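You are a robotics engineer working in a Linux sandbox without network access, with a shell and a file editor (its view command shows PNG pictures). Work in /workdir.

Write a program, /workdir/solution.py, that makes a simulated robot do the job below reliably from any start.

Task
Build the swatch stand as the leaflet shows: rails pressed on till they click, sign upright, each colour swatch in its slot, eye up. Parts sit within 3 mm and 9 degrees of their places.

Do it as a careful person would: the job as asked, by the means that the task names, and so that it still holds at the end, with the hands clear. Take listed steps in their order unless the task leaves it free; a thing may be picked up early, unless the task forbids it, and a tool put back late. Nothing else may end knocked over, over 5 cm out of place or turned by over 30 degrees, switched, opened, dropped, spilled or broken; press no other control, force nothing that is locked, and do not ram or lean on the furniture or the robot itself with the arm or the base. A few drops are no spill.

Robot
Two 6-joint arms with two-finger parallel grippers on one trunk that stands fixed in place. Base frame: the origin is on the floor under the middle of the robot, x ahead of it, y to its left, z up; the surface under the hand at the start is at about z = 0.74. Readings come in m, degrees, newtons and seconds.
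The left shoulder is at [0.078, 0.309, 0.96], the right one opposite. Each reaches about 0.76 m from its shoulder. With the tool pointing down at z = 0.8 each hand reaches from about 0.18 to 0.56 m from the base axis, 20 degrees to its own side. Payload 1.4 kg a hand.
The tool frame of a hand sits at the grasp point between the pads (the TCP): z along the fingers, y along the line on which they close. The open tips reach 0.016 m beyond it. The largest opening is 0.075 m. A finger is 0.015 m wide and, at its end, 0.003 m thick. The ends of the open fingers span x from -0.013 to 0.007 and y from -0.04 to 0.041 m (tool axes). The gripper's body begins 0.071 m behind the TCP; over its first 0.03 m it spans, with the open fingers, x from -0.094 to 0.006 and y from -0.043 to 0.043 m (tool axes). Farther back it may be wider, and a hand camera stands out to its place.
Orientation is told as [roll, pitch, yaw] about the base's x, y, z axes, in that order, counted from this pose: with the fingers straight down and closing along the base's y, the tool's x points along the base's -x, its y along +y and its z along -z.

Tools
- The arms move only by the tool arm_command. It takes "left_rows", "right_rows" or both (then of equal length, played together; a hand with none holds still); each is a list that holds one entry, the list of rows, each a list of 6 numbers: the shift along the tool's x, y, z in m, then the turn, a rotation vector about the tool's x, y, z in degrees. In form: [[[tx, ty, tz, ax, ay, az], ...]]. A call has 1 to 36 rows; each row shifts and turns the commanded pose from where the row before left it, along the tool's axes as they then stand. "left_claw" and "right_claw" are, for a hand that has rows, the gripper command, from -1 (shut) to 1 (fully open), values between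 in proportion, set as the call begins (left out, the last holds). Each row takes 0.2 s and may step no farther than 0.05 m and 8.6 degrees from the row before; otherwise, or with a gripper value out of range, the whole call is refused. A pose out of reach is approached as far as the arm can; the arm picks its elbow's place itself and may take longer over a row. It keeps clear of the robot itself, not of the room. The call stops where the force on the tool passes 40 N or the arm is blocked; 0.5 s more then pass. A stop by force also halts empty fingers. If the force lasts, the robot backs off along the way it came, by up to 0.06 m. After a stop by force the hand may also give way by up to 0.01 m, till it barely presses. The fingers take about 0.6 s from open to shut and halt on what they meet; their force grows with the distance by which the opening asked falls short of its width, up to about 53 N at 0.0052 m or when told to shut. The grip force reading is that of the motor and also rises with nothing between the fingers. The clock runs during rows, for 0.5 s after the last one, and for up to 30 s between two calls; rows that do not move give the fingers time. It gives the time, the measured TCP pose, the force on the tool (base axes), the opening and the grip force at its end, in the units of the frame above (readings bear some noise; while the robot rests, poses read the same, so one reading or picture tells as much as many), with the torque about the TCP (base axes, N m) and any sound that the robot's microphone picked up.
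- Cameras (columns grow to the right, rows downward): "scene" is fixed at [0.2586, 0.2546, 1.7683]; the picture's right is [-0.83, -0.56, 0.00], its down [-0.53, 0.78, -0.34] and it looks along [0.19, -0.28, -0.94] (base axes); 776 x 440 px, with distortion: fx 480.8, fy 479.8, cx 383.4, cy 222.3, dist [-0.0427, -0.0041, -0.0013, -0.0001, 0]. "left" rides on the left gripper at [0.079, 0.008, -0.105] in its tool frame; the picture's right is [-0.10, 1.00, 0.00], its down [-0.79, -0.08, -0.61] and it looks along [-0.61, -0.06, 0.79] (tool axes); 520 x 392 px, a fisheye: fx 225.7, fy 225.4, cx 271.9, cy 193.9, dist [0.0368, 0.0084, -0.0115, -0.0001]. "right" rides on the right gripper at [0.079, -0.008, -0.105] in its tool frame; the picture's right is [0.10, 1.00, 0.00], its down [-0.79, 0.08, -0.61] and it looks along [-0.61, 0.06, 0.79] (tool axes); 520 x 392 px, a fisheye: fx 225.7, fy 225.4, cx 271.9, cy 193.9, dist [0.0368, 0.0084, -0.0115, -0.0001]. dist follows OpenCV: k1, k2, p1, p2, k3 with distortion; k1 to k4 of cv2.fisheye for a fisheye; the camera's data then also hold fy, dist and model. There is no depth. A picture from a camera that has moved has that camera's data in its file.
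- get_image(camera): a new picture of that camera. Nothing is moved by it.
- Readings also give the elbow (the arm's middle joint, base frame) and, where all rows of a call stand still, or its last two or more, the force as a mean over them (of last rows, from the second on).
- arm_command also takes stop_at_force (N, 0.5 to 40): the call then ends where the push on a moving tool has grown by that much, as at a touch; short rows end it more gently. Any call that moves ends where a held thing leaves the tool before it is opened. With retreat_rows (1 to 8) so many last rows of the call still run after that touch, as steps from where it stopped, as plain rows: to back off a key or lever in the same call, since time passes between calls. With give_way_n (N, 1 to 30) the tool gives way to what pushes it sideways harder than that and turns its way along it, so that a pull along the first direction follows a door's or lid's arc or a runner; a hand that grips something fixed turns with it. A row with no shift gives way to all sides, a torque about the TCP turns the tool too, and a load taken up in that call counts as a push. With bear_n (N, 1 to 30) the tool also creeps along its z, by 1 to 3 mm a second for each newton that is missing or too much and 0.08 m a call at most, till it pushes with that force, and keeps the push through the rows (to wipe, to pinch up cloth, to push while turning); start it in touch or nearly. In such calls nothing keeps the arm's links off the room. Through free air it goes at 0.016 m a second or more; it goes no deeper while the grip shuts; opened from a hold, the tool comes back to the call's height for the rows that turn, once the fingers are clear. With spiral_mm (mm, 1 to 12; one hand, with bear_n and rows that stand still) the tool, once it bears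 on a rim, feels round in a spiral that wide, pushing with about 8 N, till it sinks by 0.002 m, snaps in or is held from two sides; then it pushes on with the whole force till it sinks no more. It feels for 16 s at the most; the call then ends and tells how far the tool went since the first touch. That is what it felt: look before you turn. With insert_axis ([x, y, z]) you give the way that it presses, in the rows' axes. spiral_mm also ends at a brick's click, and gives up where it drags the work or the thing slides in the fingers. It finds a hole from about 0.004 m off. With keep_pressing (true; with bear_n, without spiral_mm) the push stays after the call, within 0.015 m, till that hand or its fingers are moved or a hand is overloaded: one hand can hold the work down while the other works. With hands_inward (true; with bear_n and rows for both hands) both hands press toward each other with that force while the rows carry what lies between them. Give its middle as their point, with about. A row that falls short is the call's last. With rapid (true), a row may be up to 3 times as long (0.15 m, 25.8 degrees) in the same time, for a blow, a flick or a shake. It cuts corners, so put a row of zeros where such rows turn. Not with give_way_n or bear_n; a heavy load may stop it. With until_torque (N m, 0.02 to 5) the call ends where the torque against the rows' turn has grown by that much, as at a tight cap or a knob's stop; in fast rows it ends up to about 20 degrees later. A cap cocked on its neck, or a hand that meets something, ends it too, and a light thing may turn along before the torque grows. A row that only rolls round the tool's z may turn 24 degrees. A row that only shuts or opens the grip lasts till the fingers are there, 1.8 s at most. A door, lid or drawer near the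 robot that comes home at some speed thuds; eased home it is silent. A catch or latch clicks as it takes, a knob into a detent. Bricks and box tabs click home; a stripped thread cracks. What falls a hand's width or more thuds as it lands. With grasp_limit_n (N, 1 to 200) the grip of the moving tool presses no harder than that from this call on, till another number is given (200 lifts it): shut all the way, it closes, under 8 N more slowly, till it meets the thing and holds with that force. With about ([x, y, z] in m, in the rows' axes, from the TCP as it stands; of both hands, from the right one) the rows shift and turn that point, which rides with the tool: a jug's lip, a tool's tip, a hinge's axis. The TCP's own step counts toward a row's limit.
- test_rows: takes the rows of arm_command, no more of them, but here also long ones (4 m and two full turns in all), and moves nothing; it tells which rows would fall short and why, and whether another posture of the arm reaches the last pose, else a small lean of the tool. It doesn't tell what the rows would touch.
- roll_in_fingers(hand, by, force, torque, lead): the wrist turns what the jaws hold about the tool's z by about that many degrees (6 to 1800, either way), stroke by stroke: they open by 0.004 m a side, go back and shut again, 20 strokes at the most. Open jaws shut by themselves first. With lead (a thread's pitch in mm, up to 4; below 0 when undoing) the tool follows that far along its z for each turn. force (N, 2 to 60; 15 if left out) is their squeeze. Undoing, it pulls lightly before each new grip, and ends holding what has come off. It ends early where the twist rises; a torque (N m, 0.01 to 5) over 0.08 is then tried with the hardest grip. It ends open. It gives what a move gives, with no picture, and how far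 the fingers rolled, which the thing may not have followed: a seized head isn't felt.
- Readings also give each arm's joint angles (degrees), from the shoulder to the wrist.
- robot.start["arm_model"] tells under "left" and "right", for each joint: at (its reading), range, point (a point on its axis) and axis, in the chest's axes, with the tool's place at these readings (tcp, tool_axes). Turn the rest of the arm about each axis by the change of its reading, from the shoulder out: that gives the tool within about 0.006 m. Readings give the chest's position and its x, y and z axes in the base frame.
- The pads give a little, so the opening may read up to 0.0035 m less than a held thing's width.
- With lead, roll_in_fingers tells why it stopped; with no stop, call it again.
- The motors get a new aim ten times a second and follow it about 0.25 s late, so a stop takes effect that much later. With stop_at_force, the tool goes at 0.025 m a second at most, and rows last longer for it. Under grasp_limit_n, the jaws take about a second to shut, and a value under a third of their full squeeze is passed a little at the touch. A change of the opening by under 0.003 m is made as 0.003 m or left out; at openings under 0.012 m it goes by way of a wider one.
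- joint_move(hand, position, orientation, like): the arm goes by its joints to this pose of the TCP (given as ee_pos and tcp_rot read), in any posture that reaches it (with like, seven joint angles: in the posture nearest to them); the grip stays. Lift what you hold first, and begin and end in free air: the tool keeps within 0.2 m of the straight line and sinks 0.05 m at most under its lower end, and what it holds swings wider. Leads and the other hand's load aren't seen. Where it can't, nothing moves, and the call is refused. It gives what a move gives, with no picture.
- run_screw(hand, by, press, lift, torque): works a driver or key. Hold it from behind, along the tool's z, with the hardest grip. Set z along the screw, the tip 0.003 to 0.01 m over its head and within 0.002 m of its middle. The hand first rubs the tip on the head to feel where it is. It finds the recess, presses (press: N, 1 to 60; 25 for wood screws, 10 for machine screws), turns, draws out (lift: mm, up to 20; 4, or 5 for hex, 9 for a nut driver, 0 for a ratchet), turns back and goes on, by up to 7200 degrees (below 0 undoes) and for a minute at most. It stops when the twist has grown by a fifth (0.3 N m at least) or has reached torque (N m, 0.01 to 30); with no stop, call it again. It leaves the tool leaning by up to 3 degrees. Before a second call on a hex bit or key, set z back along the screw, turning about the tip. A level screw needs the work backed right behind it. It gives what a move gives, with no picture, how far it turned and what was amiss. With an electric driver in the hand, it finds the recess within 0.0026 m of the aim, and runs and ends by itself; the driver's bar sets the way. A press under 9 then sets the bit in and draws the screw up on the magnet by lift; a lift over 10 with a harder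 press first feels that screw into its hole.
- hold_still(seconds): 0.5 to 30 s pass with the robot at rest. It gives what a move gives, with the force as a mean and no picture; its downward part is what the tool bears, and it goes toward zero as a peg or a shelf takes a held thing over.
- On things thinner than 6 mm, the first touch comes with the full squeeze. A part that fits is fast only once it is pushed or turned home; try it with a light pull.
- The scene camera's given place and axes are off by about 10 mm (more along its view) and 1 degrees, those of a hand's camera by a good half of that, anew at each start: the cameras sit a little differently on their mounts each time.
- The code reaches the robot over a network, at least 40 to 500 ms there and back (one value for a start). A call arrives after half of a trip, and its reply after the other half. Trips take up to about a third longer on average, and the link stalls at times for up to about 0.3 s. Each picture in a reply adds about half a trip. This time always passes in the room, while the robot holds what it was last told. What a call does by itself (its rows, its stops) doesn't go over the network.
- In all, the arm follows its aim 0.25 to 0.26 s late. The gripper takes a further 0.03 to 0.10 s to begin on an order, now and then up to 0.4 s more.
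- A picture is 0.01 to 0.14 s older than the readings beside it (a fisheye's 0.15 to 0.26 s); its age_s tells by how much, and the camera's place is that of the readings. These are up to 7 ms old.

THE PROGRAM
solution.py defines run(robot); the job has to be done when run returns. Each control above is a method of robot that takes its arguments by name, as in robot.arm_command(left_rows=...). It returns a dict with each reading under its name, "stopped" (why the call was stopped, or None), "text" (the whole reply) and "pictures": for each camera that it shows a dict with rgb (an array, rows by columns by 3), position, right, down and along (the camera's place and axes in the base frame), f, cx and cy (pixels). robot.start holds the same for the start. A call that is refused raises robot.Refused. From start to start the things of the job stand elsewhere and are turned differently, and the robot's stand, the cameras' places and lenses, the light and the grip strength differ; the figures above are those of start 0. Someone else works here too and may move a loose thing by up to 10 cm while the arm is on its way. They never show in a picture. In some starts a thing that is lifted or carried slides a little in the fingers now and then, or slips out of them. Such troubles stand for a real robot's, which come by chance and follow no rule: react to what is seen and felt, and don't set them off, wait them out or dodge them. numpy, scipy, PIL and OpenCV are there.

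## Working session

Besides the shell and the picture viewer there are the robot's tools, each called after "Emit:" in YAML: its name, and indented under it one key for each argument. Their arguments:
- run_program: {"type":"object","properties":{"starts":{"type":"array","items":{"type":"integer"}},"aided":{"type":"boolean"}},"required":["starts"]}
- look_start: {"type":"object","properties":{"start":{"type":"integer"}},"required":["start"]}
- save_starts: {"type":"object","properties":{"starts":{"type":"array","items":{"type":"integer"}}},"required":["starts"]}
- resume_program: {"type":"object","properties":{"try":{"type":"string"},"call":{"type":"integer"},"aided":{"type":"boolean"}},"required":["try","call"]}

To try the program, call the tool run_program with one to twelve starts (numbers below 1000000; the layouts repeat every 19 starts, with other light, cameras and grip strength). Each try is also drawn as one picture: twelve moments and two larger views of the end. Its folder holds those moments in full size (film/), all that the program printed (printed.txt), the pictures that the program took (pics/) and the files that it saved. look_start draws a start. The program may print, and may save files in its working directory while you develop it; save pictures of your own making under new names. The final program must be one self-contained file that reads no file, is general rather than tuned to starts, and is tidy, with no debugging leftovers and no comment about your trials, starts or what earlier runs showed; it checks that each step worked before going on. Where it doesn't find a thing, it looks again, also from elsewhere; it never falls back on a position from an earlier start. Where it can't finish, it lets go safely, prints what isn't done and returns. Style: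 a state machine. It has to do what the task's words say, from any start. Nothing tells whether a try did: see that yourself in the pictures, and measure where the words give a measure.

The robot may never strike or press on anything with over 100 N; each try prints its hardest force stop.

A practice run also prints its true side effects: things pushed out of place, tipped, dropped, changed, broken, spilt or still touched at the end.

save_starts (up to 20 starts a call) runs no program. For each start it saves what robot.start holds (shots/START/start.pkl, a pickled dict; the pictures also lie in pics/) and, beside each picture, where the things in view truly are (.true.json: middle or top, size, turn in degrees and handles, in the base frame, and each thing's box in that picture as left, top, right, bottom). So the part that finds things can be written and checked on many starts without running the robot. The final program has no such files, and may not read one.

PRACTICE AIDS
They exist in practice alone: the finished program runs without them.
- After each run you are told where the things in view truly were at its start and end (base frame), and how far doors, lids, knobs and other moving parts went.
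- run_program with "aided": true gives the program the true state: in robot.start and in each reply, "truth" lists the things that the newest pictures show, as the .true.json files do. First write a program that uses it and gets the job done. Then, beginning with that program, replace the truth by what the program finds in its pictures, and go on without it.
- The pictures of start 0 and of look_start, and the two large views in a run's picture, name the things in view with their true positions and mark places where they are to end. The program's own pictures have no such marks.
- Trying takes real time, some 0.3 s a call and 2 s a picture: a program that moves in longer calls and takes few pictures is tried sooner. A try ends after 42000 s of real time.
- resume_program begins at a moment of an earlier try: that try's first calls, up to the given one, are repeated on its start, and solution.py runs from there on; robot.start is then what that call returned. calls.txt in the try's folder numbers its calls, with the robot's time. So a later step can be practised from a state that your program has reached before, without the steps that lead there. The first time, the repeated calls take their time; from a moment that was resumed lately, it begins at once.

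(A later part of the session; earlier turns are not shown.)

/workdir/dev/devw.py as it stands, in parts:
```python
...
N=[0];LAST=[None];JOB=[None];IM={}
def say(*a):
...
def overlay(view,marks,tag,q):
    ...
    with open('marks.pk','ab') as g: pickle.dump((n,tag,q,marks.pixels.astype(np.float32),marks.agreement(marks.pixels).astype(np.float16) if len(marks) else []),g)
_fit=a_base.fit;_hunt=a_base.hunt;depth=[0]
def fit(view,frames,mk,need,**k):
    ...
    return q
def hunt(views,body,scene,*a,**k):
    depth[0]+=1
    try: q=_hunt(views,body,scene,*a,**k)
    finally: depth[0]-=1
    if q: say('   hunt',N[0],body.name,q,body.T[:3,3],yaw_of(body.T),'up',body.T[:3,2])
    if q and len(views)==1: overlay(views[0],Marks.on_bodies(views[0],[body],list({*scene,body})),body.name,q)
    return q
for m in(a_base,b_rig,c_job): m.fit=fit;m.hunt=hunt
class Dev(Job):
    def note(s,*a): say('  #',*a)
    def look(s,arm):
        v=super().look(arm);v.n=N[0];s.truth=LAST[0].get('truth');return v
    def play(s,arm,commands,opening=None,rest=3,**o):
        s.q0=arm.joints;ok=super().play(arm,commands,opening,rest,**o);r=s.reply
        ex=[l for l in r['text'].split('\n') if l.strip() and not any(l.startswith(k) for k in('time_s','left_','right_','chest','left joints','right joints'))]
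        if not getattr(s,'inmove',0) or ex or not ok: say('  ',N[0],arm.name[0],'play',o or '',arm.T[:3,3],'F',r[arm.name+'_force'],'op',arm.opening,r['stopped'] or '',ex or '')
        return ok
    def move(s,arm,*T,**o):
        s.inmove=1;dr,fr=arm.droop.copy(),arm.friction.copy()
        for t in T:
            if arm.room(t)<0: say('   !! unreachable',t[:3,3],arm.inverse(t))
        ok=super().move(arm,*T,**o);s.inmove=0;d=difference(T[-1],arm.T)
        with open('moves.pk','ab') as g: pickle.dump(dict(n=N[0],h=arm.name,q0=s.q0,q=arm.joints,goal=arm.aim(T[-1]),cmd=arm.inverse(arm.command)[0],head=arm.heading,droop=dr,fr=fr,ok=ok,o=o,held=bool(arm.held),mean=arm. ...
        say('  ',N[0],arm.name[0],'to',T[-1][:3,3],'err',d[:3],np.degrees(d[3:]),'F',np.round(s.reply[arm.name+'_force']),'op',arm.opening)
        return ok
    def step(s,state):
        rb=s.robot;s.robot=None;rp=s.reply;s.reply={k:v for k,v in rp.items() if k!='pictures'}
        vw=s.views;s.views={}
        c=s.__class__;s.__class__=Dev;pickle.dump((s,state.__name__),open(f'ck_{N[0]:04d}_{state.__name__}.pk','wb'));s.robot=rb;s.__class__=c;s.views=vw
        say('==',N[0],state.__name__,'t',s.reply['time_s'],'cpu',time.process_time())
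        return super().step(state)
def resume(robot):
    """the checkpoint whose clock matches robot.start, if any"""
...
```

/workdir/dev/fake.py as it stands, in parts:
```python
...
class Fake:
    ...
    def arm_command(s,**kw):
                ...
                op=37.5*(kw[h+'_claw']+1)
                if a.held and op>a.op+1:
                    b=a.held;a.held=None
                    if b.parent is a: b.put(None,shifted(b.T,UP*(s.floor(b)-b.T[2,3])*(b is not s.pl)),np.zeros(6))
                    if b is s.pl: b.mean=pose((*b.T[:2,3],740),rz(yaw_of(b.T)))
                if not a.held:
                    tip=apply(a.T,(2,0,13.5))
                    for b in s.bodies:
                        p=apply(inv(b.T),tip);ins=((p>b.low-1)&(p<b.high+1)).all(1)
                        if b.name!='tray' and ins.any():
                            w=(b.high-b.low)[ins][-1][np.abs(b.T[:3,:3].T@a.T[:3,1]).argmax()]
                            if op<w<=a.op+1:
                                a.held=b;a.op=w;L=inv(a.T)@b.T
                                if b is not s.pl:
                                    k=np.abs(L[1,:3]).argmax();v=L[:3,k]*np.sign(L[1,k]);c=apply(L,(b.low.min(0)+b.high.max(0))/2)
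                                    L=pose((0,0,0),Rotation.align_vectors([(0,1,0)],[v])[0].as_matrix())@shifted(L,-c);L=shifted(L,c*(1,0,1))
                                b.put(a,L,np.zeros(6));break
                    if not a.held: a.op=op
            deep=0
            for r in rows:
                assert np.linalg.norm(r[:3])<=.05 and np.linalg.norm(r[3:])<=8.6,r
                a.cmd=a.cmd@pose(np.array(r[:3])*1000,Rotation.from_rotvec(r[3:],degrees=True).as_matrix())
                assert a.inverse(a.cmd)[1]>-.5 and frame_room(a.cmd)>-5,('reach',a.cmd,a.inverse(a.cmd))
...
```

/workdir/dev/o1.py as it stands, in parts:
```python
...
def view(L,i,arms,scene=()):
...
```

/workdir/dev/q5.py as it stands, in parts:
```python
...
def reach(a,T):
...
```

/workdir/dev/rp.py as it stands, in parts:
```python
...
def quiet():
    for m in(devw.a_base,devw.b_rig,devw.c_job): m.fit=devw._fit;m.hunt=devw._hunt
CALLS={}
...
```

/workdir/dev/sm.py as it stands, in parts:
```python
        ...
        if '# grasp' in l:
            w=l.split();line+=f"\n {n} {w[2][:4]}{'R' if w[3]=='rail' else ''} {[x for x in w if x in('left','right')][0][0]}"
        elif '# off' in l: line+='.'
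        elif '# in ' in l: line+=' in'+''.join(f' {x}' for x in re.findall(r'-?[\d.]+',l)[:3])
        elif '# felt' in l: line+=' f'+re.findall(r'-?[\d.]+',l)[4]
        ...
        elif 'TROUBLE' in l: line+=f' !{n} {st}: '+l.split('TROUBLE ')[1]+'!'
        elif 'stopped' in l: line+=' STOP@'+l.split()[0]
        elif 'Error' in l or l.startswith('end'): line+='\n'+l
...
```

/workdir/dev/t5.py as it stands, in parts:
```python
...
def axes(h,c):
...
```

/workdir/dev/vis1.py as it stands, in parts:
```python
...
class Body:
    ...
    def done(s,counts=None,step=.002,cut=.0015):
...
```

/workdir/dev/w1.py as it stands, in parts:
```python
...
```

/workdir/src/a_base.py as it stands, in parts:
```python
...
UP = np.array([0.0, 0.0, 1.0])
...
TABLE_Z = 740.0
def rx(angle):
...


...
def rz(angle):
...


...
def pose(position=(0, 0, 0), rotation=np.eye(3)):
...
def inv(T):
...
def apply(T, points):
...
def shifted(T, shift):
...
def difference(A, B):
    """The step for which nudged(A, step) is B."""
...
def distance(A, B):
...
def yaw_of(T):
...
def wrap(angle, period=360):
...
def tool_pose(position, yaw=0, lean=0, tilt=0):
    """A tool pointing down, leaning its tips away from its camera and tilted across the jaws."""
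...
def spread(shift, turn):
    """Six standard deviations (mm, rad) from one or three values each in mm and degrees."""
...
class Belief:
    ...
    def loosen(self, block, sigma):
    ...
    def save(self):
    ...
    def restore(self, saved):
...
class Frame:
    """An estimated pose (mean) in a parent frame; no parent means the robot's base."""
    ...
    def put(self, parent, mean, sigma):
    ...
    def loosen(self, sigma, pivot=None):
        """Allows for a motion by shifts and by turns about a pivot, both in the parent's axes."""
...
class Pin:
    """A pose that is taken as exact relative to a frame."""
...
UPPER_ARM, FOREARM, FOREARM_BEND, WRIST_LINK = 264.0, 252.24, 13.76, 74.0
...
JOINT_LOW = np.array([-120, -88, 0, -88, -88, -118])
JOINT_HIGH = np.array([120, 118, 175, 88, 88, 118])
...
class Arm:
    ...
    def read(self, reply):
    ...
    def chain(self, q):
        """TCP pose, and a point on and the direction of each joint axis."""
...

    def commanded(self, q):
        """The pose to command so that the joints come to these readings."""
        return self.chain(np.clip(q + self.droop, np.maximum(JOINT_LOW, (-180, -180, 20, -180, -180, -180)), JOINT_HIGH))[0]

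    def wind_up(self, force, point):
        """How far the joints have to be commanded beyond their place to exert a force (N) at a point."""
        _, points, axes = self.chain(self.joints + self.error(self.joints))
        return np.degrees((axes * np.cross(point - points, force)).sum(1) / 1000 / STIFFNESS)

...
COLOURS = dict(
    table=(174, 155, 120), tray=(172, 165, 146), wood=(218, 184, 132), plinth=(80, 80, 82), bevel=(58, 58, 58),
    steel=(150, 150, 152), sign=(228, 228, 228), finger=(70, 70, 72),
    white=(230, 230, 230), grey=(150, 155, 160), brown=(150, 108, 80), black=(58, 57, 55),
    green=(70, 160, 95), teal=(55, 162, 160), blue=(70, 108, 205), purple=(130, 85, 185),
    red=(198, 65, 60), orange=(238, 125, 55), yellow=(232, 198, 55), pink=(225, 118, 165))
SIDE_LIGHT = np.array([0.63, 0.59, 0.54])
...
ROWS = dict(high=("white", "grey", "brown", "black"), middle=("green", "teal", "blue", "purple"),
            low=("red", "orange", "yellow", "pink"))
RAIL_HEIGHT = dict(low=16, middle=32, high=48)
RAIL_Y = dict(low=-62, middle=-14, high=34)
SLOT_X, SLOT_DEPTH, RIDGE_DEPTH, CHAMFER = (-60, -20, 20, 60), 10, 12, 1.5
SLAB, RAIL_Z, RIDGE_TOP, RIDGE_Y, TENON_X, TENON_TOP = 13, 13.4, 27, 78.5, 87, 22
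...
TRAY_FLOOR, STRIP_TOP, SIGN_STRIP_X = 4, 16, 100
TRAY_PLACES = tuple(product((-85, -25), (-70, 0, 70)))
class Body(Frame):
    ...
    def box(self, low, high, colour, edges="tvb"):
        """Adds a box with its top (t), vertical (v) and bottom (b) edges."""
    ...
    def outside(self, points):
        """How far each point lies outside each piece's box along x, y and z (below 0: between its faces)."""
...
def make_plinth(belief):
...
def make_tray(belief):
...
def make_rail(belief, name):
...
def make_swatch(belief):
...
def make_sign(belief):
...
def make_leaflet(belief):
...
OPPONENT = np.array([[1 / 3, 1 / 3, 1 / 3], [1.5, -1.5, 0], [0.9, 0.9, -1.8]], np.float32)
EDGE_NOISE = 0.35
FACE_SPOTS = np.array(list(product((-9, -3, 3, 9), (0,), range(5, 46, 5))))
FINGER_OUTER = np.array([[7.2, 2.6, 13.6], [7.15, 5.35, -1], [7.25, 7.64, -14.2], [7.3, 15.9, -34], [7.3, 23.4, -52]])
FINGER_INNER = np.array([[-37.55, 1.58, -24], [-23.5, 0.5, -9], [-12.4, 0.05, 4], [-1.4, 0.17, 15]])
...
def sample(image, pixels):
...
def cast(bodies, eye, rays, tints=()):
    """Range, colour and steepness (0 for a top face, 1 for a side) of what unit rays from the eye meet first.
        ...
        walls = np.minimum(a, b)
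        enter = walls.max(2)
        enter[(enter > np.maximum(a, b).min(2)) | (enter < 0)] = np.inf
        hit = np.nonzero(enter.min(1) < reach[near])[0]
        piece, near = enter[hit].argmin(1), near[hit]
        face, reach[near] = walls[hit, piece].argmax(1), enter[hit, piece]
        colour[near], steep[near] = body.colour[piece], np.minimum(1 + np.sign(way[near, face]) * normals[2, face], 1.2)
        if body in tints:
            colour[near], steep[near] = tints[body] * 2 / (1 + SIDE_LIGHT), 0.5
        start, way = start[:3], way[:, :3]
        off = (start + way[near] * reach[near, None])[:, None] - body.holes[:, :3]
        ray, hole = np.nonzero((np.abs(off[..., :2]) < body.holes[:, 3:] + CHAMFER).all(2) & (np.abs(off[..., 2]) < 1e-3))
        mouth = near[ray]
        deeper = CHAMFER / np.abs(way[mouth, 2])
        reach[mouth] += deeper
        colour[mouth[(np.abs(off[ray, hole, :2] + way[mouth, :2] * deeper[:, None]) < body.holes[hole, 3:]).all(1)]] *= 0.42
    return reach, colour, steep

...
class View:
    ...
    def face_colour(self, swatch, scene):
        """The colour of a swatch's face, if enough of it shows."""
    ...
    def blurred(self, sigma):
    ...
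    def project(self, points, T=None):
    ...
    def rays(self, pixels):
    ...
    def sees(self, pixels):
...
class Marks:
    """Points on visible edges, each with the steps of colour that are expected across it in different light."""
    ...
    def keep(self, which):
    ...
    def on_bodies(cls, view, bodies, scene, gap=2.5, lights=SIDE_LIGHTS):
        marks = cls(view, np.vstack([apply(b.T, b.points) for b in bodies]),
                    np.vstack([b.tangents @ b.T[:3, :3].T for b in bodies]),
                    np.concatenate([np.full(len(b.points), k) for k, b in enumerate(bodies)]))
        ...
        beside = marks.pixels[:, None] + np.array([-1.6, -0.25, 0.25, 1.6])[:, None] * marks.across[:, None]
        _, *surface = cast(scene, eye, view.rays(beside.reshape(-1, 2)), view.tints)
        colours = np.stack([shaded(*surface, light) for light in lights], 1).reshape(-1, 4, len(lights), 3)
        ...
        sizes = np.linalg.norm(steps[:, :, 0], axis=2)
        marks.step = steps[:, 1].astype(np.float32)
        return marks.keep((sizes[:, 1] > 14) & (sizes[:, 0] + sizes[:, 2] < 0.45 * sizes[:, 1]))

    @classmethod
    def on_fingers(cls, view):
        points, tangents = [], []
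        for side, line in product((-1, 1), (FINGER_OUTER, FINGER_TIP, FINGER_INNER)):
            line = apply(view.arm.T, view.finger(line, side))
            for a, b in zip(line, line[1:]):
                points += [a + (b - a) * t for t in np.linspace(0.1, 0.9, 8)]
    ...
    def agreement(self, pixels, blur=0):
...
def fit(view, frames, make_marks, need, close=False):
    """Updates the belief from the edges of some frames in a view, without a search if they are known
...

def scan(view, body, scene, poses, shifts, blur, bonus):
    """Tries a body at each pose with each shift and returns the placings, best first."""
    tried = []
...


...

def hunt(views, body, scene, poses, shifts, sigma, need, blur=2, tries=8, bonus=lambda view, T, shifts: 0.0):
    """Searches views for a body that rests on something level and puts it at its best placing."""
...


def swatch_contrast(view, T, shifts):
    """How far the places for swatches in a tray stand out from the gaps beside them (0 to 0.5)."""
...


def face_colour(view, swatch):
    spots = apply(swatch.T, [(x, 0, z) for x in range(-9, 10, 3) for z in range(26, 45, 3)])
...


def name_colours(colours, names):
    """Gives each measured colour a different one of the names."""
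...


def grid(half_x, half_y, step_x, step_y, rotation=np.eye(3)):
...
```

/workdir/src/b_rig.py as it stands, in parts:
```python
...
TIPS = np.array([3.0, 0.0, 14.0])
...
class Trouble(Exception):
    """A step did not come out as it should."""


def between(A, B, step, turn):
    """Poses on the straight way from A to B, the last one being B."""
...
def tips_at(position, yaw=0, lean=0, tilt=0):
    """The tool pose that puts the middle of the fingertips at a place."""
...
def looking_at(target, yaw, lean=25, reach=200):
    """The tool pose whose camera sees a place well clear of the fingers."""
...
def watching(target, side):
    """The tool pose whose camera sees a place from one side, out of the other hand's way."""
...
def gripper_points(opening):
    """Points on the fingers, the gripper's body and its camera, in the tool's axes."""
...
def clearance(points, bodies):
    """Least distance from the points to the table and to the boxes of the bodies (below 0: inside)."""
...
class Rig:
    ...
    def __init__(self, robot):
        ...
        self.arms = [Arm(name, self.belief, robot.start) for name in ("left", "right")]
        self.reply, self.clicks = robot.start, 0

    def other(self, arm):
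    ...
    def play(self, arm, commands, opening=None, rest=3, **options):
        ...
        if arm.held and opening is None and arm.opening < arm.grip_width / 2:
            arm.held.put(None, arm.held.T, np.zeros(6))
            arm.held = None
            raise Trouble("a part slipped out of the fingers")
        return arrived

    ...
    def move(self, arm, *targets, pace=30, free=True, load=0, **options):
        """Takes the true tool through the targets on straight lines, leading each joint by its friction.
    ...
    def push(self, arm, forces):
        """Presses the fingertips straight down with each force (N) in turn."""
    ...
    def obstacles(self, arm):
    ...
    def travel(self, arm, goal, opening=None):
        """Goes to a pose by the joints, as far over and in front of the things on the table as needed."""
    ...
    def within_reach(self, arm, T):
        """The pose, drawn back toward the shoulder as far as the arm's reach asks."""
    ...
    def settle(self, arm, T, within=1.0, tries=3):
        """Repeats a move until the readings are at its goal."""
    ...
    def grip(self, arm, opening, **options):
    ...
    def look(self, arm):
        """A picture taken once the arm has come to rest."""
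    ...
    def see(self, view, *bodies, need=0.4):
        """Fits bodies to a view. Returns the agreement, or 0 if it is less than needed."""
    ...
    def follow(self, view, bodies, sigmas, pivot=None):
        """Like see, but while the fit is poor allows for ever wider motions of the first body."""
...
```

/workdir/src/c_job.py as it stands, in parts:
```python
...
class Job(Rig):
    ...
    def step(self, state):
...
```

View /workdir/v/a.png

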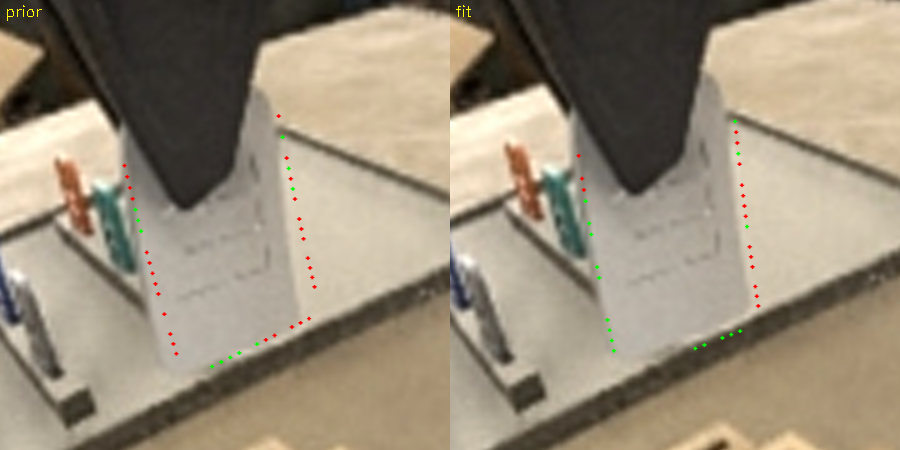

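```bash
cd /workdir; python3 - <<'E'
s=open('src/a_base.py').read()
s=s.replace("colour[near], steep[near] = tints[body] * 2 / (1 + SIDE_LIGHT), 0.5\n","colour[near], steep[near] = tints[body], 0\n")
s=s.replace("        _, *surface = cast(scene, eye, view.rays(beside.reshape(-1, 2)), view.tints)","        reach, *surface = cast(scene, eye, view.rays(beside.reshape(-1, 2)), view.tints)")
s=s.replace('''        marks.step = steps[:, 1].astype(np.float32)
''','''        marks.step = steps[:, 1].astype(np.float32)
        for k, body in enumerate(bodies):
            if body in view.tints:
                own = marks.owners == k
                out = np.sign(reach[2::4] - reach[1::4])[own, None]
                beyond = sample(view.blurred(1), marks.pixels + 6 * marks.across * np.sign(reach[2::4] - reach[1::4])[:, None])[own]
                marks.step[own] = np.roll(marks.step[own], 1, 1)
                marks.step[own, 0] = out * (beyond - OPPONENT @ view.tints[body])
''')
s=s.replace('''        for k, body in enumerate(bodies):
            if body in view.tints:
                own = marks.owners == k
                out = np.sign(reach[2::4] - reach[1::4])[own, None]
                beyond = sample(view.blurred(1), marks.pixels + 6 * marks.across * np.sign(reach[2::4] - reach[1::4])[:, None])[own]
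                marks.step[own] = np.roll(marks.step[own], 1, 1)
                marks.step[own, 0] = out * (beyond - OPPONENT @ view.tints[body])
''','''        outward = np.sign(reach[2::4] - reach[1::4])[:, None]
        for k, body in enumerate(bodies):
            own = marks.owners == k
            if body in view.tints and own.any():
                beyond = sample(view.blurred(1), marks.pixels[own] + 6 * outward[own] * marks.across[own])
                marks.step[own, 1:] = marks.step[own, :1]
                marks.step[own, 0] = outward[own] * (beyond - OPPONENT @ view.tints[body])
''')
open('src/a_base.py','w').write(s)
E
cd dev; OMP_NUM_THREADS=1 python3 w1.py carry 019_start17 019_start0 019_start4 | cut -c6- | grep -E "white|grey|brown|black|red";  OMP_NUM_THREADS=1 python3 w1.py check 019_start17 019_start0 019_start4 | cut -c6- | grep -E "white|grey|brown|black|red|green"
```

```text
17 153 white r | 0.88 [ 0.1 -0.  -0.6] 0.5 | 0.90 [ 0.  -0.  -0.1] 0.2
17 182 white l | 0.72 [-0.8  0.  -1. ] 1.4 | 0.85 [-0.5  0.   0.1] 2.2
17 207 grey  l | 0.85 [-0.2  0.   0.2] -0.3 | 0.79 [ 0.1  0.  -0.2] 0.1
17 232 brown r | 0.81 [ 0.1 -0.  -0.3] 0.2 | 0.85 [-0.  -0.   0.1] 0.0
17 260 black r | 0.87 [ 0.1 -0.  -0.2] -0.1 | 0.87 [ 0.1 -0.  -0.2] 0.0
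17 291 black l | 0.88 [-0.6  0.   0.4] 0.0 | 0.88 [ 0.2  0.1 -0.2] -0.1
17 430 red s r | 0.89 [-0.4 -0.  -1.2] -0.2 | 0.88 [-0.  -0.  -0.1] -0.5
0 136 white r | 0.89 [ 0.  -0.  -0.7] 0.2 | 0.89 [ 0.2 -0.  -0.3] -0.1
0 162 grey  l | 0.73 [ 0.5  0.  -0.9] -0.2 | 0.83 [0.2 0.  0.4] 0.1
0 188 brown r | 0.75 [-0.2  0.  -0.4] 0.1 | 0.83 [ 0.  -0.   0.1] -0.0
0 216 black r | 0.89 [ 0.4 -0.  -0.2] -0.1 | 0.88 [ 0.1 -0.  -0.2] -0.1
0 355 red s r | 0.88 [-0.1 -0.  -0.6] 0.1 | 0.91 [-0.  -0.  -0.1] -0.2
0 383 red s l | 0.84 [0.6 0.  0.2] -0.3 | 0.87 [ 0.3 -0.  -0.4] -0.1
0 412 red s l | 0.80 [ 0.2 -0.   3. ] -0.9 | 0.86 [ 0.1  0.  -0.2] 0.2
0 440 red s l | 0.87 [-0.1  0.   2.8] -0.4 | 0.85 [ 0.1  0.  -0.2] 0.3
4 215 white r | 0.70 [ 1.3 -0.  -1.3] -0.5 | 0.86 [ 0.1  0.  -0.6] 0.5
4 243 grey  l | 0.80 [-0.7 -0.  -1. ] -0.5 | 0.83 [-0.2  0.   0. ] 0.1
4 274 brown r | 0.87 [ 1.   0.  -1.1] 0.3 | 0.84 [ 0.  -0.  -0.1] 0.2
4 304 black r | 0.89 [ 0.1 -0.  -0.7] 0.0 | 0.89 [ 0.  -0.  -0.4] 0.1
4 450 red s r | 0.89 [ 0.4 -0.1 -1.3] -0.3 | 0.84 [ 0.4  0.  -0.7] -0.1
4 480 red s l | 0.51 [-7.   0.2  8.1] 22.8 | 0.46 [-0.1  0.   0. ] 0.3
4 500 red s l | 0.53 [ 0.2 -0.  -0.1] -0.1 | 0.51 [-0.1  0.   0. ] 0.0
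4 522 red s l | 0.45 [ 0.2 -0.  -0.3] -0.3 | 0.54 [ 0.1 -0.  -0. ] -0.1
17 167 white r 0.85 [-0.9 -0.1  9.2  5.  -3.4  0.3]
17 195 white l 0.79 [ 0.1  0.  -0.1  0.   0.   0. ]
17 220 grey  l 0.67 [ 0.2  0.   0.6  0.   0.1 -0.1]
17 247 brown r 0.72 [-0.  -0.1 -0.8  0.2  0.1  0.4]
17 277 black r
17 307 black l 0.79 [ 0.1  0.  -0.6  0.   0.1  0.3]
17 333 green r 0.84 [-0.1 -0.1 -1.7 -1.5 -0.4  0.8]
17 446 red s r 0.63 [-0.2 -0.1 -0.6  0.1 -0.3 -0.2]
0 150 white r 0.83 [-0.2 -0.2  0.4 -0.1  0.3  0.9]
0 176 grey  l 0.68 [0.  0.  1.8 1.7 0.2 0.1]
0 203 brown r 0.74 [ 0.2  0.1 -0.4 -1.1  0.1  0.4]
0 230 black r 0.69 [-0.5  0.   2.9 -1.7 -0.8 -1.4]
0 260 green r 0.84 [-0.2 -0.  -3.1 -1.5 -0.4 -0.9]
0 369 red s r 0.61 [-0.1  0.  -1.6 -0.4 -0.6 -0.7]
0 399 red s l 0.83 [-0.3  0.  -1.2 -0.  -0.7 -0.7]
0 425 red s l 0.85 [-0.1 -0.  -1.5  0.1 -0.5 -0. ]
0 455 red s l 0.87 [-0.1  0.  -1.1  0.2 -0.2 -0.9]
4 230 white r 0.79 [ 0.  -0.  -0.3 -0.2  0.3 -0.2]
4 257 grey  l 0.65 [ 0.2  0.   0.  -0.3  0.1  0.6]
4 290 brown r 0.67 [ 0.2  0.1 -0.5 -0.3  0.1  0. ]
4 319 black r 0.67 [-0.1  0.   2.8 -0.9 -0.4  0.1]
4 347 green r 0.80 [ 0.1 -0.  -0.5  2.9  0.1 -0.3]
4 467 red s r 0.00 [0. 0. 0. 0. 0. 0.]
```

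```bash
cd /workdir; python3 - <<'E'
s=open('src/a_base.py').read()
old=s[s.index('    def commanded(self, q):'):s.index('    def wind_up')]
new='''    def commanded(self, q):
        """The pose to command so that the joints come to these readings, the elbow kept a little bent."""
        q = q + self.droop
        q = q + max(0, FOREARM_BEND + 6 - q[2]) * np.array([0, -0.49, 1, -0.51, 0, 0])
        return self.chain(np.clip(q, JOINT_LOW, JOINT_HIGH))[0]

'''
s=s.replace(old,new)
old=s[s.index('def scan('):s.index('def swatch_contrast')]
new='''def family(holder, scene):
    """A body and everything that sits in it."""
    return [holder] + [part for body in scene if body.parent is holder for part in family(body, scene)]


def no_bonus(view, T, shifts):
    return 0.0


def scan(view, bodies, scene, poses, shifts, blur, bonus=no_bonus):
    """Tries the first body, with what sits in it, at each pose with each shift. Returns placings, best first."""
    tried, body = [], bodies[0]
    before, body.parent = (body.parent, body.mean), None
    for body.mean in poses:
        marks = Marks.on_bodies(view, bodies, list(dict.fromkeys(scene + bodies)), gap=5, lights=[SIDE_LIGHT])
        if len(marks) < 8:
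            continue
        marks.keep(np.unique(np.linspace(0, len(marks) - 1, 70).astype(int)))
        pixels = view.project(marks.points + shifts[:, None])
        seen = view.sees(pixels)
        scores = 2 * (marks.agreement(pixels, blur) * seen).sum(1) / (seen.sum(1) + len(marks)) + bonus(view, body.T, shifts)
        tried += [(scores[k], shifted(body.T, shifts[k])) for k in np.argsort(-scores)[:12]]
    body.parent, body.mean = before
    return [T for _, T in sorted(tried, key=lambda item: -item[0])[:150]]


def distinct(poses, count):
    kept = []
    for T in poses:
        if len(kept) < count and not any(np.all(np.less(distance(T, other), (8, 6))) for other in kept):
            kept.append(T)
    return kept


def choose(views, body, scene, guesses, sigma, need, bonus=no_bonus):
    """Fits a body to the views from each guess and leaves it at the best result. Returns its score, or 0."""
    belief, bodies, scene = body.belief, family(body, scene), list(dict.fromkeys(scene + [body]))
    start, best, result = belief.save(), need, None
    for T in distinct(guesses, len(guesses)):
        body.put(None, T, sigma)
        for view in views:
            fit(view, bodies, lambda: Marks.on_bodies(view, bodies, scene), 0.1)
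        marks = [Marks.on_bodies(view, bodies, scene) for view in views]
        score = sum(each.score() * len(each) for each in marks) / (sum(map(len, marks)) + 10)
        score += np.sum(bonus(views[0], body.T, np.zeros((1, 3))))
        if score > best:
            best, result = score, belief.save()
        belief.restore(start)
    if not result:
        return 0.0
    belief.restore((start[0], result[1]))
    body.put(None, body.T, sigma * (6, 6, 1, 1, 1, 3))
    for view in views:
        fit(view, bodies, lambda: Marks.on_bodies(view, bodies, scene), 0.1, close=True)
    return best


def hunt(views, body, scene, poses, shifts, need, blur=2, tries=8, bonus=no_bonus):
    """Searches views for a body that rests on something level."""
    guesses = [T for view in views for T in distinct(scan(view, [body], scene, poses, shifts, blur, bonus), tries)]
    return choose(views, body, scene, guesses, ON_LEVEL, need, bonus)


'''
s=s.replace(old,new)
old=s[s.index('def face_colour(view, swatch):'):s.index('def name_colours')]
s=s.replace(old,'''def upper_colour(view, swatch):
    spots = apply(swatch.T, [(x, 0, z) for x in range(-9, 10, 3) for z in range(26, 45, 3)])
    return np.median(sample(view.rgb, view.project(spots)), 0) * view.gain


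''')
s=s.replace("EDGE_NOISE = 0.35\n","EDGE_NOISE = 0.35\nON_LEVEL = spread((5, 5, 0.3), (0.1, 0.1, 3))\n")
open('src/a_base.py','w').write(s)

s=open('src/b_rig.py').read()
s=s.replace('''    """A step did not come out as it should."""
''','''    """A step did not come out as it should; a thing may be lost and have to be found anew."""

    def __init__(self, message, lost=None):
        super().__init__(message)
        self.lost = lost
''')
s=s.replace('''            arm.held.put(None, arm.held.T, np.zeros(6))
            arm.held = None
            raise Trouble("a part slipped out of the fingers")''','''            part, arm.held = arm.held, None
            part.put(None, part.T, np.zeros(6))
            raise Trouble(f"the {part.name} slipped out of the fingers", part)''')
s=s.replace('''        self.reply, self.clicks = robot.start, 0
''','''        self.ground = Frame(self.belief)
        self.reply, self.clicks = robot.start, 0
''')
open('src/b_rig.py','w').write(s)
E
cat > src/c_job.py <<'E'
from b_rig import *

# ---------------------------------------------------------------- the job

LEAN = 20
WORK_PLACE, WORK_YAW = np.array([345, -5, TABLE_Z]), 180
PUSHED = spread((1.5, 1.5, 0), (0, 0, 0.6))
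FALLEN = spread((5, 5, 5), (4, 3, 3))
IN_SLOT = spread((0.5, 0.3, 0.2), (2.5, 0.5, 1))
IN_TRAY = IN_SLOT[[1, 0, 2, 4, 3, 5]]
IN_JAWS = spread((1.0, 0.15, 1.0), (0.5, 1.0, 0.5))
SLID = spread((0.5, 0.05, 0.5), (0.1, 0.5, 0.1))
CLICKED = spread(0.3, (0.5, 0.1, 0.1))
LET_GO = spread((0.6, 0.4, 3), (3, 1, 1))
HAND_OVER_X, HAND_OVER_Z = 420, 900
FEELING_SPOTS = ((0, 0), (0, 2), (0, -2), (2.5, -1), (2.5, 1.5), (-2.5, 1), (-2.5, -1.5), (0, -4), (0, 4))
COLOUR_NAMES = [name for row in ROWS.values() for name in row]
PATIENCE = 8


def resting_poses(rail, centre, yaws):
    """A rail standing and lying on either side, for each yaw."""
    rests = [np.eye(4)] + [pose((0, side * rail.height / 2, 11), rx(90 * side)) for side in (-1, 1)]
    return [[pose(centre, rz(yaw)) @ rest for yaw in yaws] for rest in rests]


def lying(part):
    return abs(part.T[2, 2]) < 0.7


def rest_frame(part):
    """A frame under the middle of a resting part (in its own axes, z up), and its width and height there."""
    if not lying(part):
        return np.eye(4), part.width, part.height
    side = np.sign(part.T[2, 1])
    return pose((0, -side * part.width / 2, part.height / 2), rx(-90 * side)), part.height, part.width


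def side_room(points, bodies):
    """Least level distance from the points to anything that rises above them."""
    least = 25.0
    for body in bodies:
        out = body.outside(points)
        gaps = np.linalg.norm(np.maximum(out[..., :2], 0), axis=2) + np.minimum(out[..., :2].max(2), 0)
        least = min(least, np.where(out[..., 2] < 0, gaps, least).min())
    return least


class Grasp:
    """A tool pose T in a part's axes, with the way back from it and the width that the jaws will meet."""

    def __init__(self, arm, part, T, back, width, poor):
        self.arm, self.part, self.T, self.back, self.width, self.poor = arm, part, T, back, width, poor
        self.opening = self.cost = None

    def before(self, step):
        return self.part.T @ shifted(self.T, self.back * step)


class Job(Rig):
    """The state machine: each state is a method that returns the next one, or raises Trouble."""

    def __init__(self, robot):
        super().__init__(robot)
        self.plinth, self.sign = make_plinth(self.belief), make_sign(self.belief)
        self.trays = {arm: make_tray(self.belief) for arm in self.arms}
        self.rails = {name: make_rail(self.belief, name) for name in ("low", "middle", "high")}
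        self.swatches = [make_swatch(self.belief) for _ in COLOUR_NAMES]
        self.views, self.colours, self.todo, self.done, self.lost = {}, [], [], [], []
        self.arm, self.troubles, self.draws = None, 0, 0

    # ------------------------------------------------------------ finding things

    def park(self, arm):
        place = tool_pose((330, 340 * arm.side, 930 + 60 * (arm.held is self.sign)), 0, 10)
        if distance(arm.T, place)[0] > 25:
            self.travel(arm, place)

    def middle(self):
        return np.mean([tray.T[1, 3] for tray in self.trays.values()])

    def calibrate(self):
        """Finds how each camera sits on its hand from pictures of the fingers."""
        for arm in self.arms:
            self.move(arm, tool_pose((310, 330 * arm.side, 900), 0, 0), opening=75)
            for opening in (75, 30):
                self.grip(arm, opening)
                view = self.look(arm)
                fit(view, [arm], lambda: Marks.on_fingers(view), 0.4)
        return self.find_trays

    def find_trays(self):
        for arm, tray in self.trays.items():
            if tray not in self.scene:
                self.find_tray(arm, tray)
        leaflet = make_leaflet(self.belief)
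        leaflet.mean = pose(np.mean([tray.T[:3, 3] for tray in self.trays.values()], 0))
        self.unseen.append(leaflet)
        return self.find_parts

    def find_tray(self, arm, tray):
        """Finds a tray and the colours of its swatches, and keeps three pictures of it."""
        for x, y, yaw in ((430, 300, 0), (400, 240, 15), (400, 370, -15), (470, 300, 0)):
            self.move(arm, tool_pose((x, y * arm.side, 970), yaw * arm.side, 15), opening=75)
            view = self.look(arm)
            poses = [pose((545, 305 * arm.side, TABLE_Z), rz(turn)) for turn in range(-15, 16, 3)]
            if hunt([view], tray, [], poses, grid(140, 180, 5, 5), 0.85, bonus=swatch_contrast):
                break
        else:
            raise Trouble(f"the {arm.name} tray is not to be seen")
        swatches = self.swatches[len(self.colours):][:len(TRAY_PLACES)]
        for swatch, place in zip(swatches, TRAY_PLACES):
            swatch.put(tray, pose((*place, TRAY_FLOOR), rz(-90)), IN_TRAY)
            self.colours.append(upper_colour(view, swatch))
        for swatch, name in zip(self.swatches, name_colours(self.colours, COLOUR_NAMES)):
            swatch.name, swatch.colour[:] = name + " swatch", COLOURS[name]
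        self.note([s.name for s in swatches], np.array(self.colours[-6:]).round().tolist())
        self.scene += [tray, *swatches]
        self.views[tray] = []
        for spot, yaw in ((None, 0), ((-45, 10, 150), 70), ((-45, -10, 150), -70)):
            if spot:
                self.move(arm, self.within_reach(arm, tool_pose(apply(tray.T, spot), yaw, 10)))
                view = self.look(arm)
            if self.see(view, *family(tray, self.scene)):
                view.camera = Pin(tray, view.camera.T)
                self.views[tray].append(view)
        self.move(arm, tool_pose((330, 340 * arm.side, 930), 0, 10))

    def find_parts(self):
        """Finds the sign and the rails in the pictures of the trays."""
        def stand_sign(tray):
            self.sign.put(tray, pose((SIGN_STRIP_X, 0, TRAY_FLOOR), rz(-90)), IN_TRAY)
            return sum(Marks.on_bodies(view, [self.sign], self.scene + [self.sign]).score() for view in self.views[tray])

        self.note("sign", [stand_sign(t) for t in self.trays.values()])
        tray = max(self.trays.values(), key=stand_sign)
        stand_sign(tray)
        tray.box((SIGN_STRIP_X - 7, -95, TRAY_FLOOR), (SIGN_STRIP_X + 7, 95, STRIP_TOP), "tray")
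        self.scene.append(self.sign)
        for rail in self.rails.values():
            rail.mean = pose((500, self.middle(), TABLE_Z))
            start, results = self.belief.save(), []
            for tray, views in self.views.items():
                for poses in resting_poses(rail, apply(tray.T, (55, 0, TRAY_FLOOR)), yaw_of(tray.T) + np.arange(-114, -65, 6)):
                    score = hunt(views, rail, self.scene, poses, grid(65, 36, 4, 6, tray.T[:3, :3]), 0.4, tries=2)
                    results.append((score, self.belief.save()))
                    self.belief.restore(start)
            score, found = max(results, key=lambda result: result[0])
            self.belief.restore(found)
            (self.scene if score else self.lost).append(rail)
        self.views = {}
        return self.read_leaflet

    def read_leaflet(self):
        """Gives each part its seat and puts the parts in the leaflet's order."""
        for row, rail in self.rails.items():
            rail.holder, rail.seat = self.plinth, pose((0, RAIL_Y[row], RAIL_Z))
        named = {swatch.name: swatch for swatch in self.swatches}
        self.todo = list(self.rails.values())
        for row, names in ROWS.items():
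            for name, x in zip(names, SLOT_X):
                swatch = named[name + " swatch"]
                swatch.holder, swatch.seat = self.rails[row], pose((x, 0, RAIL_HEIGHT[row] - SLOT_DEPTH))
                self.todo.append(swatch)
        self.sign.holder, self.sign.seat = self.plinth, pose((0, RIDGE_Y, RIDGE_TOP - RIDGE_DEPTH))
        self.todo.append(self.sign)
        return self.find_plinth

    def find_plinth(self):
        self.plinth.mean = pose((470, self.middle(), TABLE_Z))
        for arm in self.arms:
            self.move(arm, tool_pose((460, self.middle() + 70 * arm.side, 950), -25 * arm.side, 25))
            view = self.look(arm)
            self.see(view, *family(self.trays[arm], self.scene))
            poses = [self.plinth.T @ pose(rotation=rz(yaw)) for yaw in range(0, 360, 6)]
            if self.plinth in self.scene:
                self.see(view, self.plinth)
            elif hunt([view], self.plinth, self.scene, poses, grid(170, 130, 8, 8), 0.55, blur=3):
                self.scene.append(self.plinth)
            self.park(arm)
        if self.plinth not in self.scene:
            self.lost.insert(0, self.plinth)
        return self.search

    def look_around(self, place, thing):
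        """Pictures of a place from up to three sides, each tied to the things that are known there."""
        views, known = [], [body for body in self.scene if body not in family(thing, self.scene)]
        for arm in sorted((arm for arm in self.arms if not arm.held), key=lambda arm: np.linalg.norm(arm.base - place)):
            bearing = np.degrees(np.arctan2(*(place - arm.base)[1::-1])) + 7 * self.troubles - 15
            for turn in (0, 60, -60):
                T = self.within_reach(arm, looking_at(place, bearing + turn, 20, 290))
                if len(views) < 3 and arm.room(T) > 0 and clearance(apply(T, gripper_points(75)), self.obstacles(arm)) > 12:
                    self.park(self.other(arm))
                    self.travel(arm, T, 75)
                    views.append(self.look(arm))
                    for holder in (body for body in (*self.trays.values(), self.plinth) if body in known):
                        self.see(views[-1], *family(holder, known))
                    views[-1].camera = Pin(self.ground, views[-1].camera.T)
        return views

    def search(self):
        """Finds whatever is lost: first around where it was, then all over the table."""
        while self.lost:
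            thing = self.lost[0]
            last = np.r_[thing.T[:2, 3], TABLE_Z]
            others = [np.array([x, self.middle() + y, TABLE_Z]) for x in (330, 540) for y in (-300, 0, 300)]
            for place in [last] + sorted(others, key=lambda place: np.linalg.norm(place - last)):
                if self.locate(thing, place, self.look_around(place, thing)):
                    break
            else:
                raise Trouble(f"the {thing.name} is not to be seen")
            self.scene += [thing] * (thing not in self.scene)
            self.lost.remove(thing)
        self.draws = 0
        return self.draw_plinth

    def locate(self, thing, place, views):
        """Looks for a thing in pictures of a place. Returns whether it was found."""
        guesses, sigma, need = [thing.T], FALLEN, 0.5
        if thing.kind == "rail":
            poses = sum(resting_poses(thing, place + 4 * UP, range(0, 180, 6)), [])
        elif thing.kind in ("plinth", "tray"):
            turns = range(0, 360, 6) if thing is self.plinth else range(-24, 25, 4)
            poses, sigma = [pose(place, rz(yaw_of(thing.T) + turn)) for turn in turns], ON_LEVEL
        else:
            poses = []
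        if thing.holder:
            guesses.append(thing.holder.T @ thing.seat)
        for view in views:
            guesses += distinct(scan(view, family(thing, self.scene), [], poses, grid(140, 140, 7, 7), 3), 8)
        score = choose(views, thing, self.scene, guesses, sigma, need) if views else 0
        self.note("located", thing.name, score, thing.T[:3, 3], yaw_of(thing.T), thing.T[:3, 2])
        return score > 0

    def observe(self, arm, part):
        """Takes a picture, fits the things near the hand and then the part. Returns how well that fits."""
        view = self.look(arm)
        needed = self.plinth if part.parent in self.arms and part is self.arm.held and self.placing else part.parent
        for holder in (*self.trays.values(), self.plinth):
            bodies = [body for body in family(holder, self.scene) if body is not part]
            if holder is not part and (needed in bodies or np.linalg.norm((holder.T - arm.T)[:2, 3]) < 200):
                if not self.follow(view, bodies, [k * PUSHED for k in ((0, 1, 5) if needed in bodies else (0,))]) and needed in bodies:
                    raise Trouble(f"the {holder.name} is not where it was", holder)
        if part.parent in self.arms:
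            edge_on = part.parent is arm and part.kind != "rail"
            return self.follow(view, [part], [k * SLID for k in ((0,) if edge_on else (1, 5, 12, 25))], TIPS)
        return self.follow(view, family(part, self.scene), [k * PUSHED for k in ((0,) if part.parent else (0, 1, 5))])

    # ------------------------------------------------------------ setting the plinth

    def work_room(self, T):
        """The least margin with which both hands reach the seats of a plinth that stands at T."""
        places = [(x, RAIL_Y[row], RAIL_Z + RAIL_HEIGHT[row] + 90) for row in ("low", "high") for x in SLOT_X[::3]]
        places += [(8, RAIL_Y[row], RAIL_Z + 4) for row in self.rails if self.rails[row] in self.todo]
        return min(arm.room(T @ tips_at(place, 180, LEAN)) for place in places for arm in self.arms)

    def work_pose(self):
        """Where the plinth is best worked on: clear of the trays, its front to the left."""
        rim = np.array([(x, y, 6) for x in np.linspace(-105, 105, 15) for y in np.linspace(-92, 92, 13)])
        things = [body for body in self.scene if not body.parent and body is not self.plinth]
        poses = [pose(WORK_PLACE + step, rz(WORK_YAW)) for step in sorted(grid(20, 100, 10, 10), key=np.linalg.norm)]
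        return max(poses, key=lambda T: min(self.work_room(T), 20) + 5 * min(side_room(apply(T, rim), things), 10))

    def plinth_way(self, goal):
        start = self.plinth.T
        if abs(wrap(WORK_YAW - yaw_of(start))) < 15 and start[0, 3] < goal[0, 3] + 30:
            return between(start, goal, 10, 3)
        open_place = pose((WORK_PLACE[0] + 20, self.middle(), TABLE_Z), start[:3, :3])
        turned = pose(open_place[:3, 3], goal[:3, :3])
        return between(start, open_place, 10, 5) + between(open_place, turned, 10, 5) + between(turned, goal, 10, 5)

    def plan_draw(self, way):
        """A hold on the ridge or on a fixed rail that takes the plinth far along its way, and how far."""
        bars = [(RIDGE_Y, SLAB + 3.5, 18)] + [(rail.seat[1, 3], RAIL_Z + max(rail.height - 16, 4), rail.width) for rail in self.rails.values() if rail in self.done]
        plans = []
        for arm, (y, z, width), x, yaw, lean, tilt in product(self.arms, bars, (0, -35, 35, -70, 70, -88, 88), (0, 180), (LEAN, 5, 35), range(-24, 25, 8)):
            grasp = Grasp(arm, self.plinth, tips_at((x, y, z + 0.2 * abs(tilt)), yaw, lean, tilt), UP, width, False)
            room = -1 if arm.held else min(arm.room(grasp.before(0)), arm.room(grasp.before(30)))
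            if room > 5:
                steps = next((k for k, T in enumerate(way) if arm.room(T @ grasp.T) < 8 or tilt and T[0, 3] < WORK_PLACE[0] + 90), len(way))
                worth = min(steps, 25) + 0.3 * steps + 5 * (steps == len(way)) - abs(tilt) - abs(x) / 20 - abs(lean - LEAN) / 10 + min(room, 20) / 10
                plans.append((worth, steps, grasp))
        for _, steps, grasp in sorted(plans, key=lambda plan: -plan[0]):
            grasp.opening = grasp.width + 22
            points = gripper_points(grasp.opening)
            if steps and min(clearance(apply(grasp.before(step), points), self.obstacles(grasp.arm)) for step in (0, 25)) > 0:
                return grasp, steps
        return None, 0

    def draw_plinth(self):
        """Slides and turns the plinth until both hands can work on it."""
        goal, turn = self.work_pose(), abs(wrap(WORK_YAW - yaw_of(self.plinth.T)))
        if turn < 8 and self.work_room(self.plinth.T) > self.work_room(goal) - 8 - 2 * self.draws:
            return self.next_part
        way = self.plinth_way(goal)
        grasp, steps = self.plan_draw(way)
        if not grasp or self.draws > 8:
            raise Trouble("the plinth cannot be drawn within reach", self.plinth)
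        self.note("plan", grasp.arm.name, steps, len(way), grasp.T[:3, 3], grasp.T[:3, 2], goal[:2, 3], self.work_room(goal), self.work_room(self.plinth.T))
        arm, self.draws = grasp.arm, self.draws + 1
        self.park(self.other(arm))
        self.close_in(grasp, 85)
        self.shut(grasp)
        held = inv(self.plinth.T) @ arm.T
        held[1, 3] = grasp.T[1, 3]
        self.move(arm, *[shifted(T @ held, UP) for T in way[:steps]], pace=15, free=False)
        at = arm.T @ inv(held)
        self.plinth.put(None, pose((*at[:2, 3], TABLE_Z), rz(yaw_of(at))), ON_LEVEL)
        self.grip(arm, grasp.opening)
        self.move(arm, self.within_reach(arm, shifted(arm.T, 60 * UP)))
        if not self.observe(arm, self.plinth):
            raise Trouble("the plinth did not come along", self.plinth)
        self.park(arm)
        return self.draw_plinth

    # ------------------------------------------------------------ taking parts

    def next_part(self):
        if not self.todo:
            return self.inspect
        part = self.todo[0]
        if part.parent not in self.arms:
            return self.pick
        self.arm = part.parent
        return self.hand_over if abs(part.mean[2, 2]) < 0.5 else self.carry

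    def grasps(self, part):
        """Ways to take a part from above, cheapest first: cost, place, bite, yaw, lean and tilt."""
        if part.kind == "rail":
            deepest = min(rest_frame(part)[2] - 3, 22)
            spots = (55, 70, 85) if lying(part) else (0, 30, 60)
            places = {side * x: (x - spots[0]) / 10 for x in spots for side in (-1, 1)}
        else:
            deepest, places = dict(swatch=14, sign=16)[part.kind], {0: 0}
        return sorted((places[x] + abs(tilt) / 2 + abs(lean - LEAN) / 8 + 12 * (deepest / bite - 1), x, bite, yaw, lean, tilt)
                      for x, bite, yaw, lean, tilt in product(places, np.linspace(deepest, 3, 6), (0, 180), (LEAN, 5, -10), range(-33, 34, 3)))

    def serves(self, grasp):
        """Whether a grasp suits what comes after it."""
        arm, part, T = grasp.arm, grasp.part, grasp.T
        if lying(part):
            return T[0, 3] * T[0, 0] < 0 and T[2, 1] * arm.side < 0
        if grasp.poor:
            return part.kind == "rail"
        if part is not self.sign and T[0, 0] < 0:
            T = pose(rotation=rz(180)) @ T
        return T[0, 0] > 0 and arm.room(part.holder.T @ part.seat @ self.upright(T)) > 0

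    @staticmethod
    def upright(T):
        """A grasp as it is once the jaws have set the part's faces along their own."""
        return tips_at(apply(T, TIPS), 180, np.degrees(np.arcsin(T[2, 0])))

    def plan_grasp(self, part, least=np.inf):
        """The cheapest grasp of a part that is within reach and clear of its neighbours, if there is one."""
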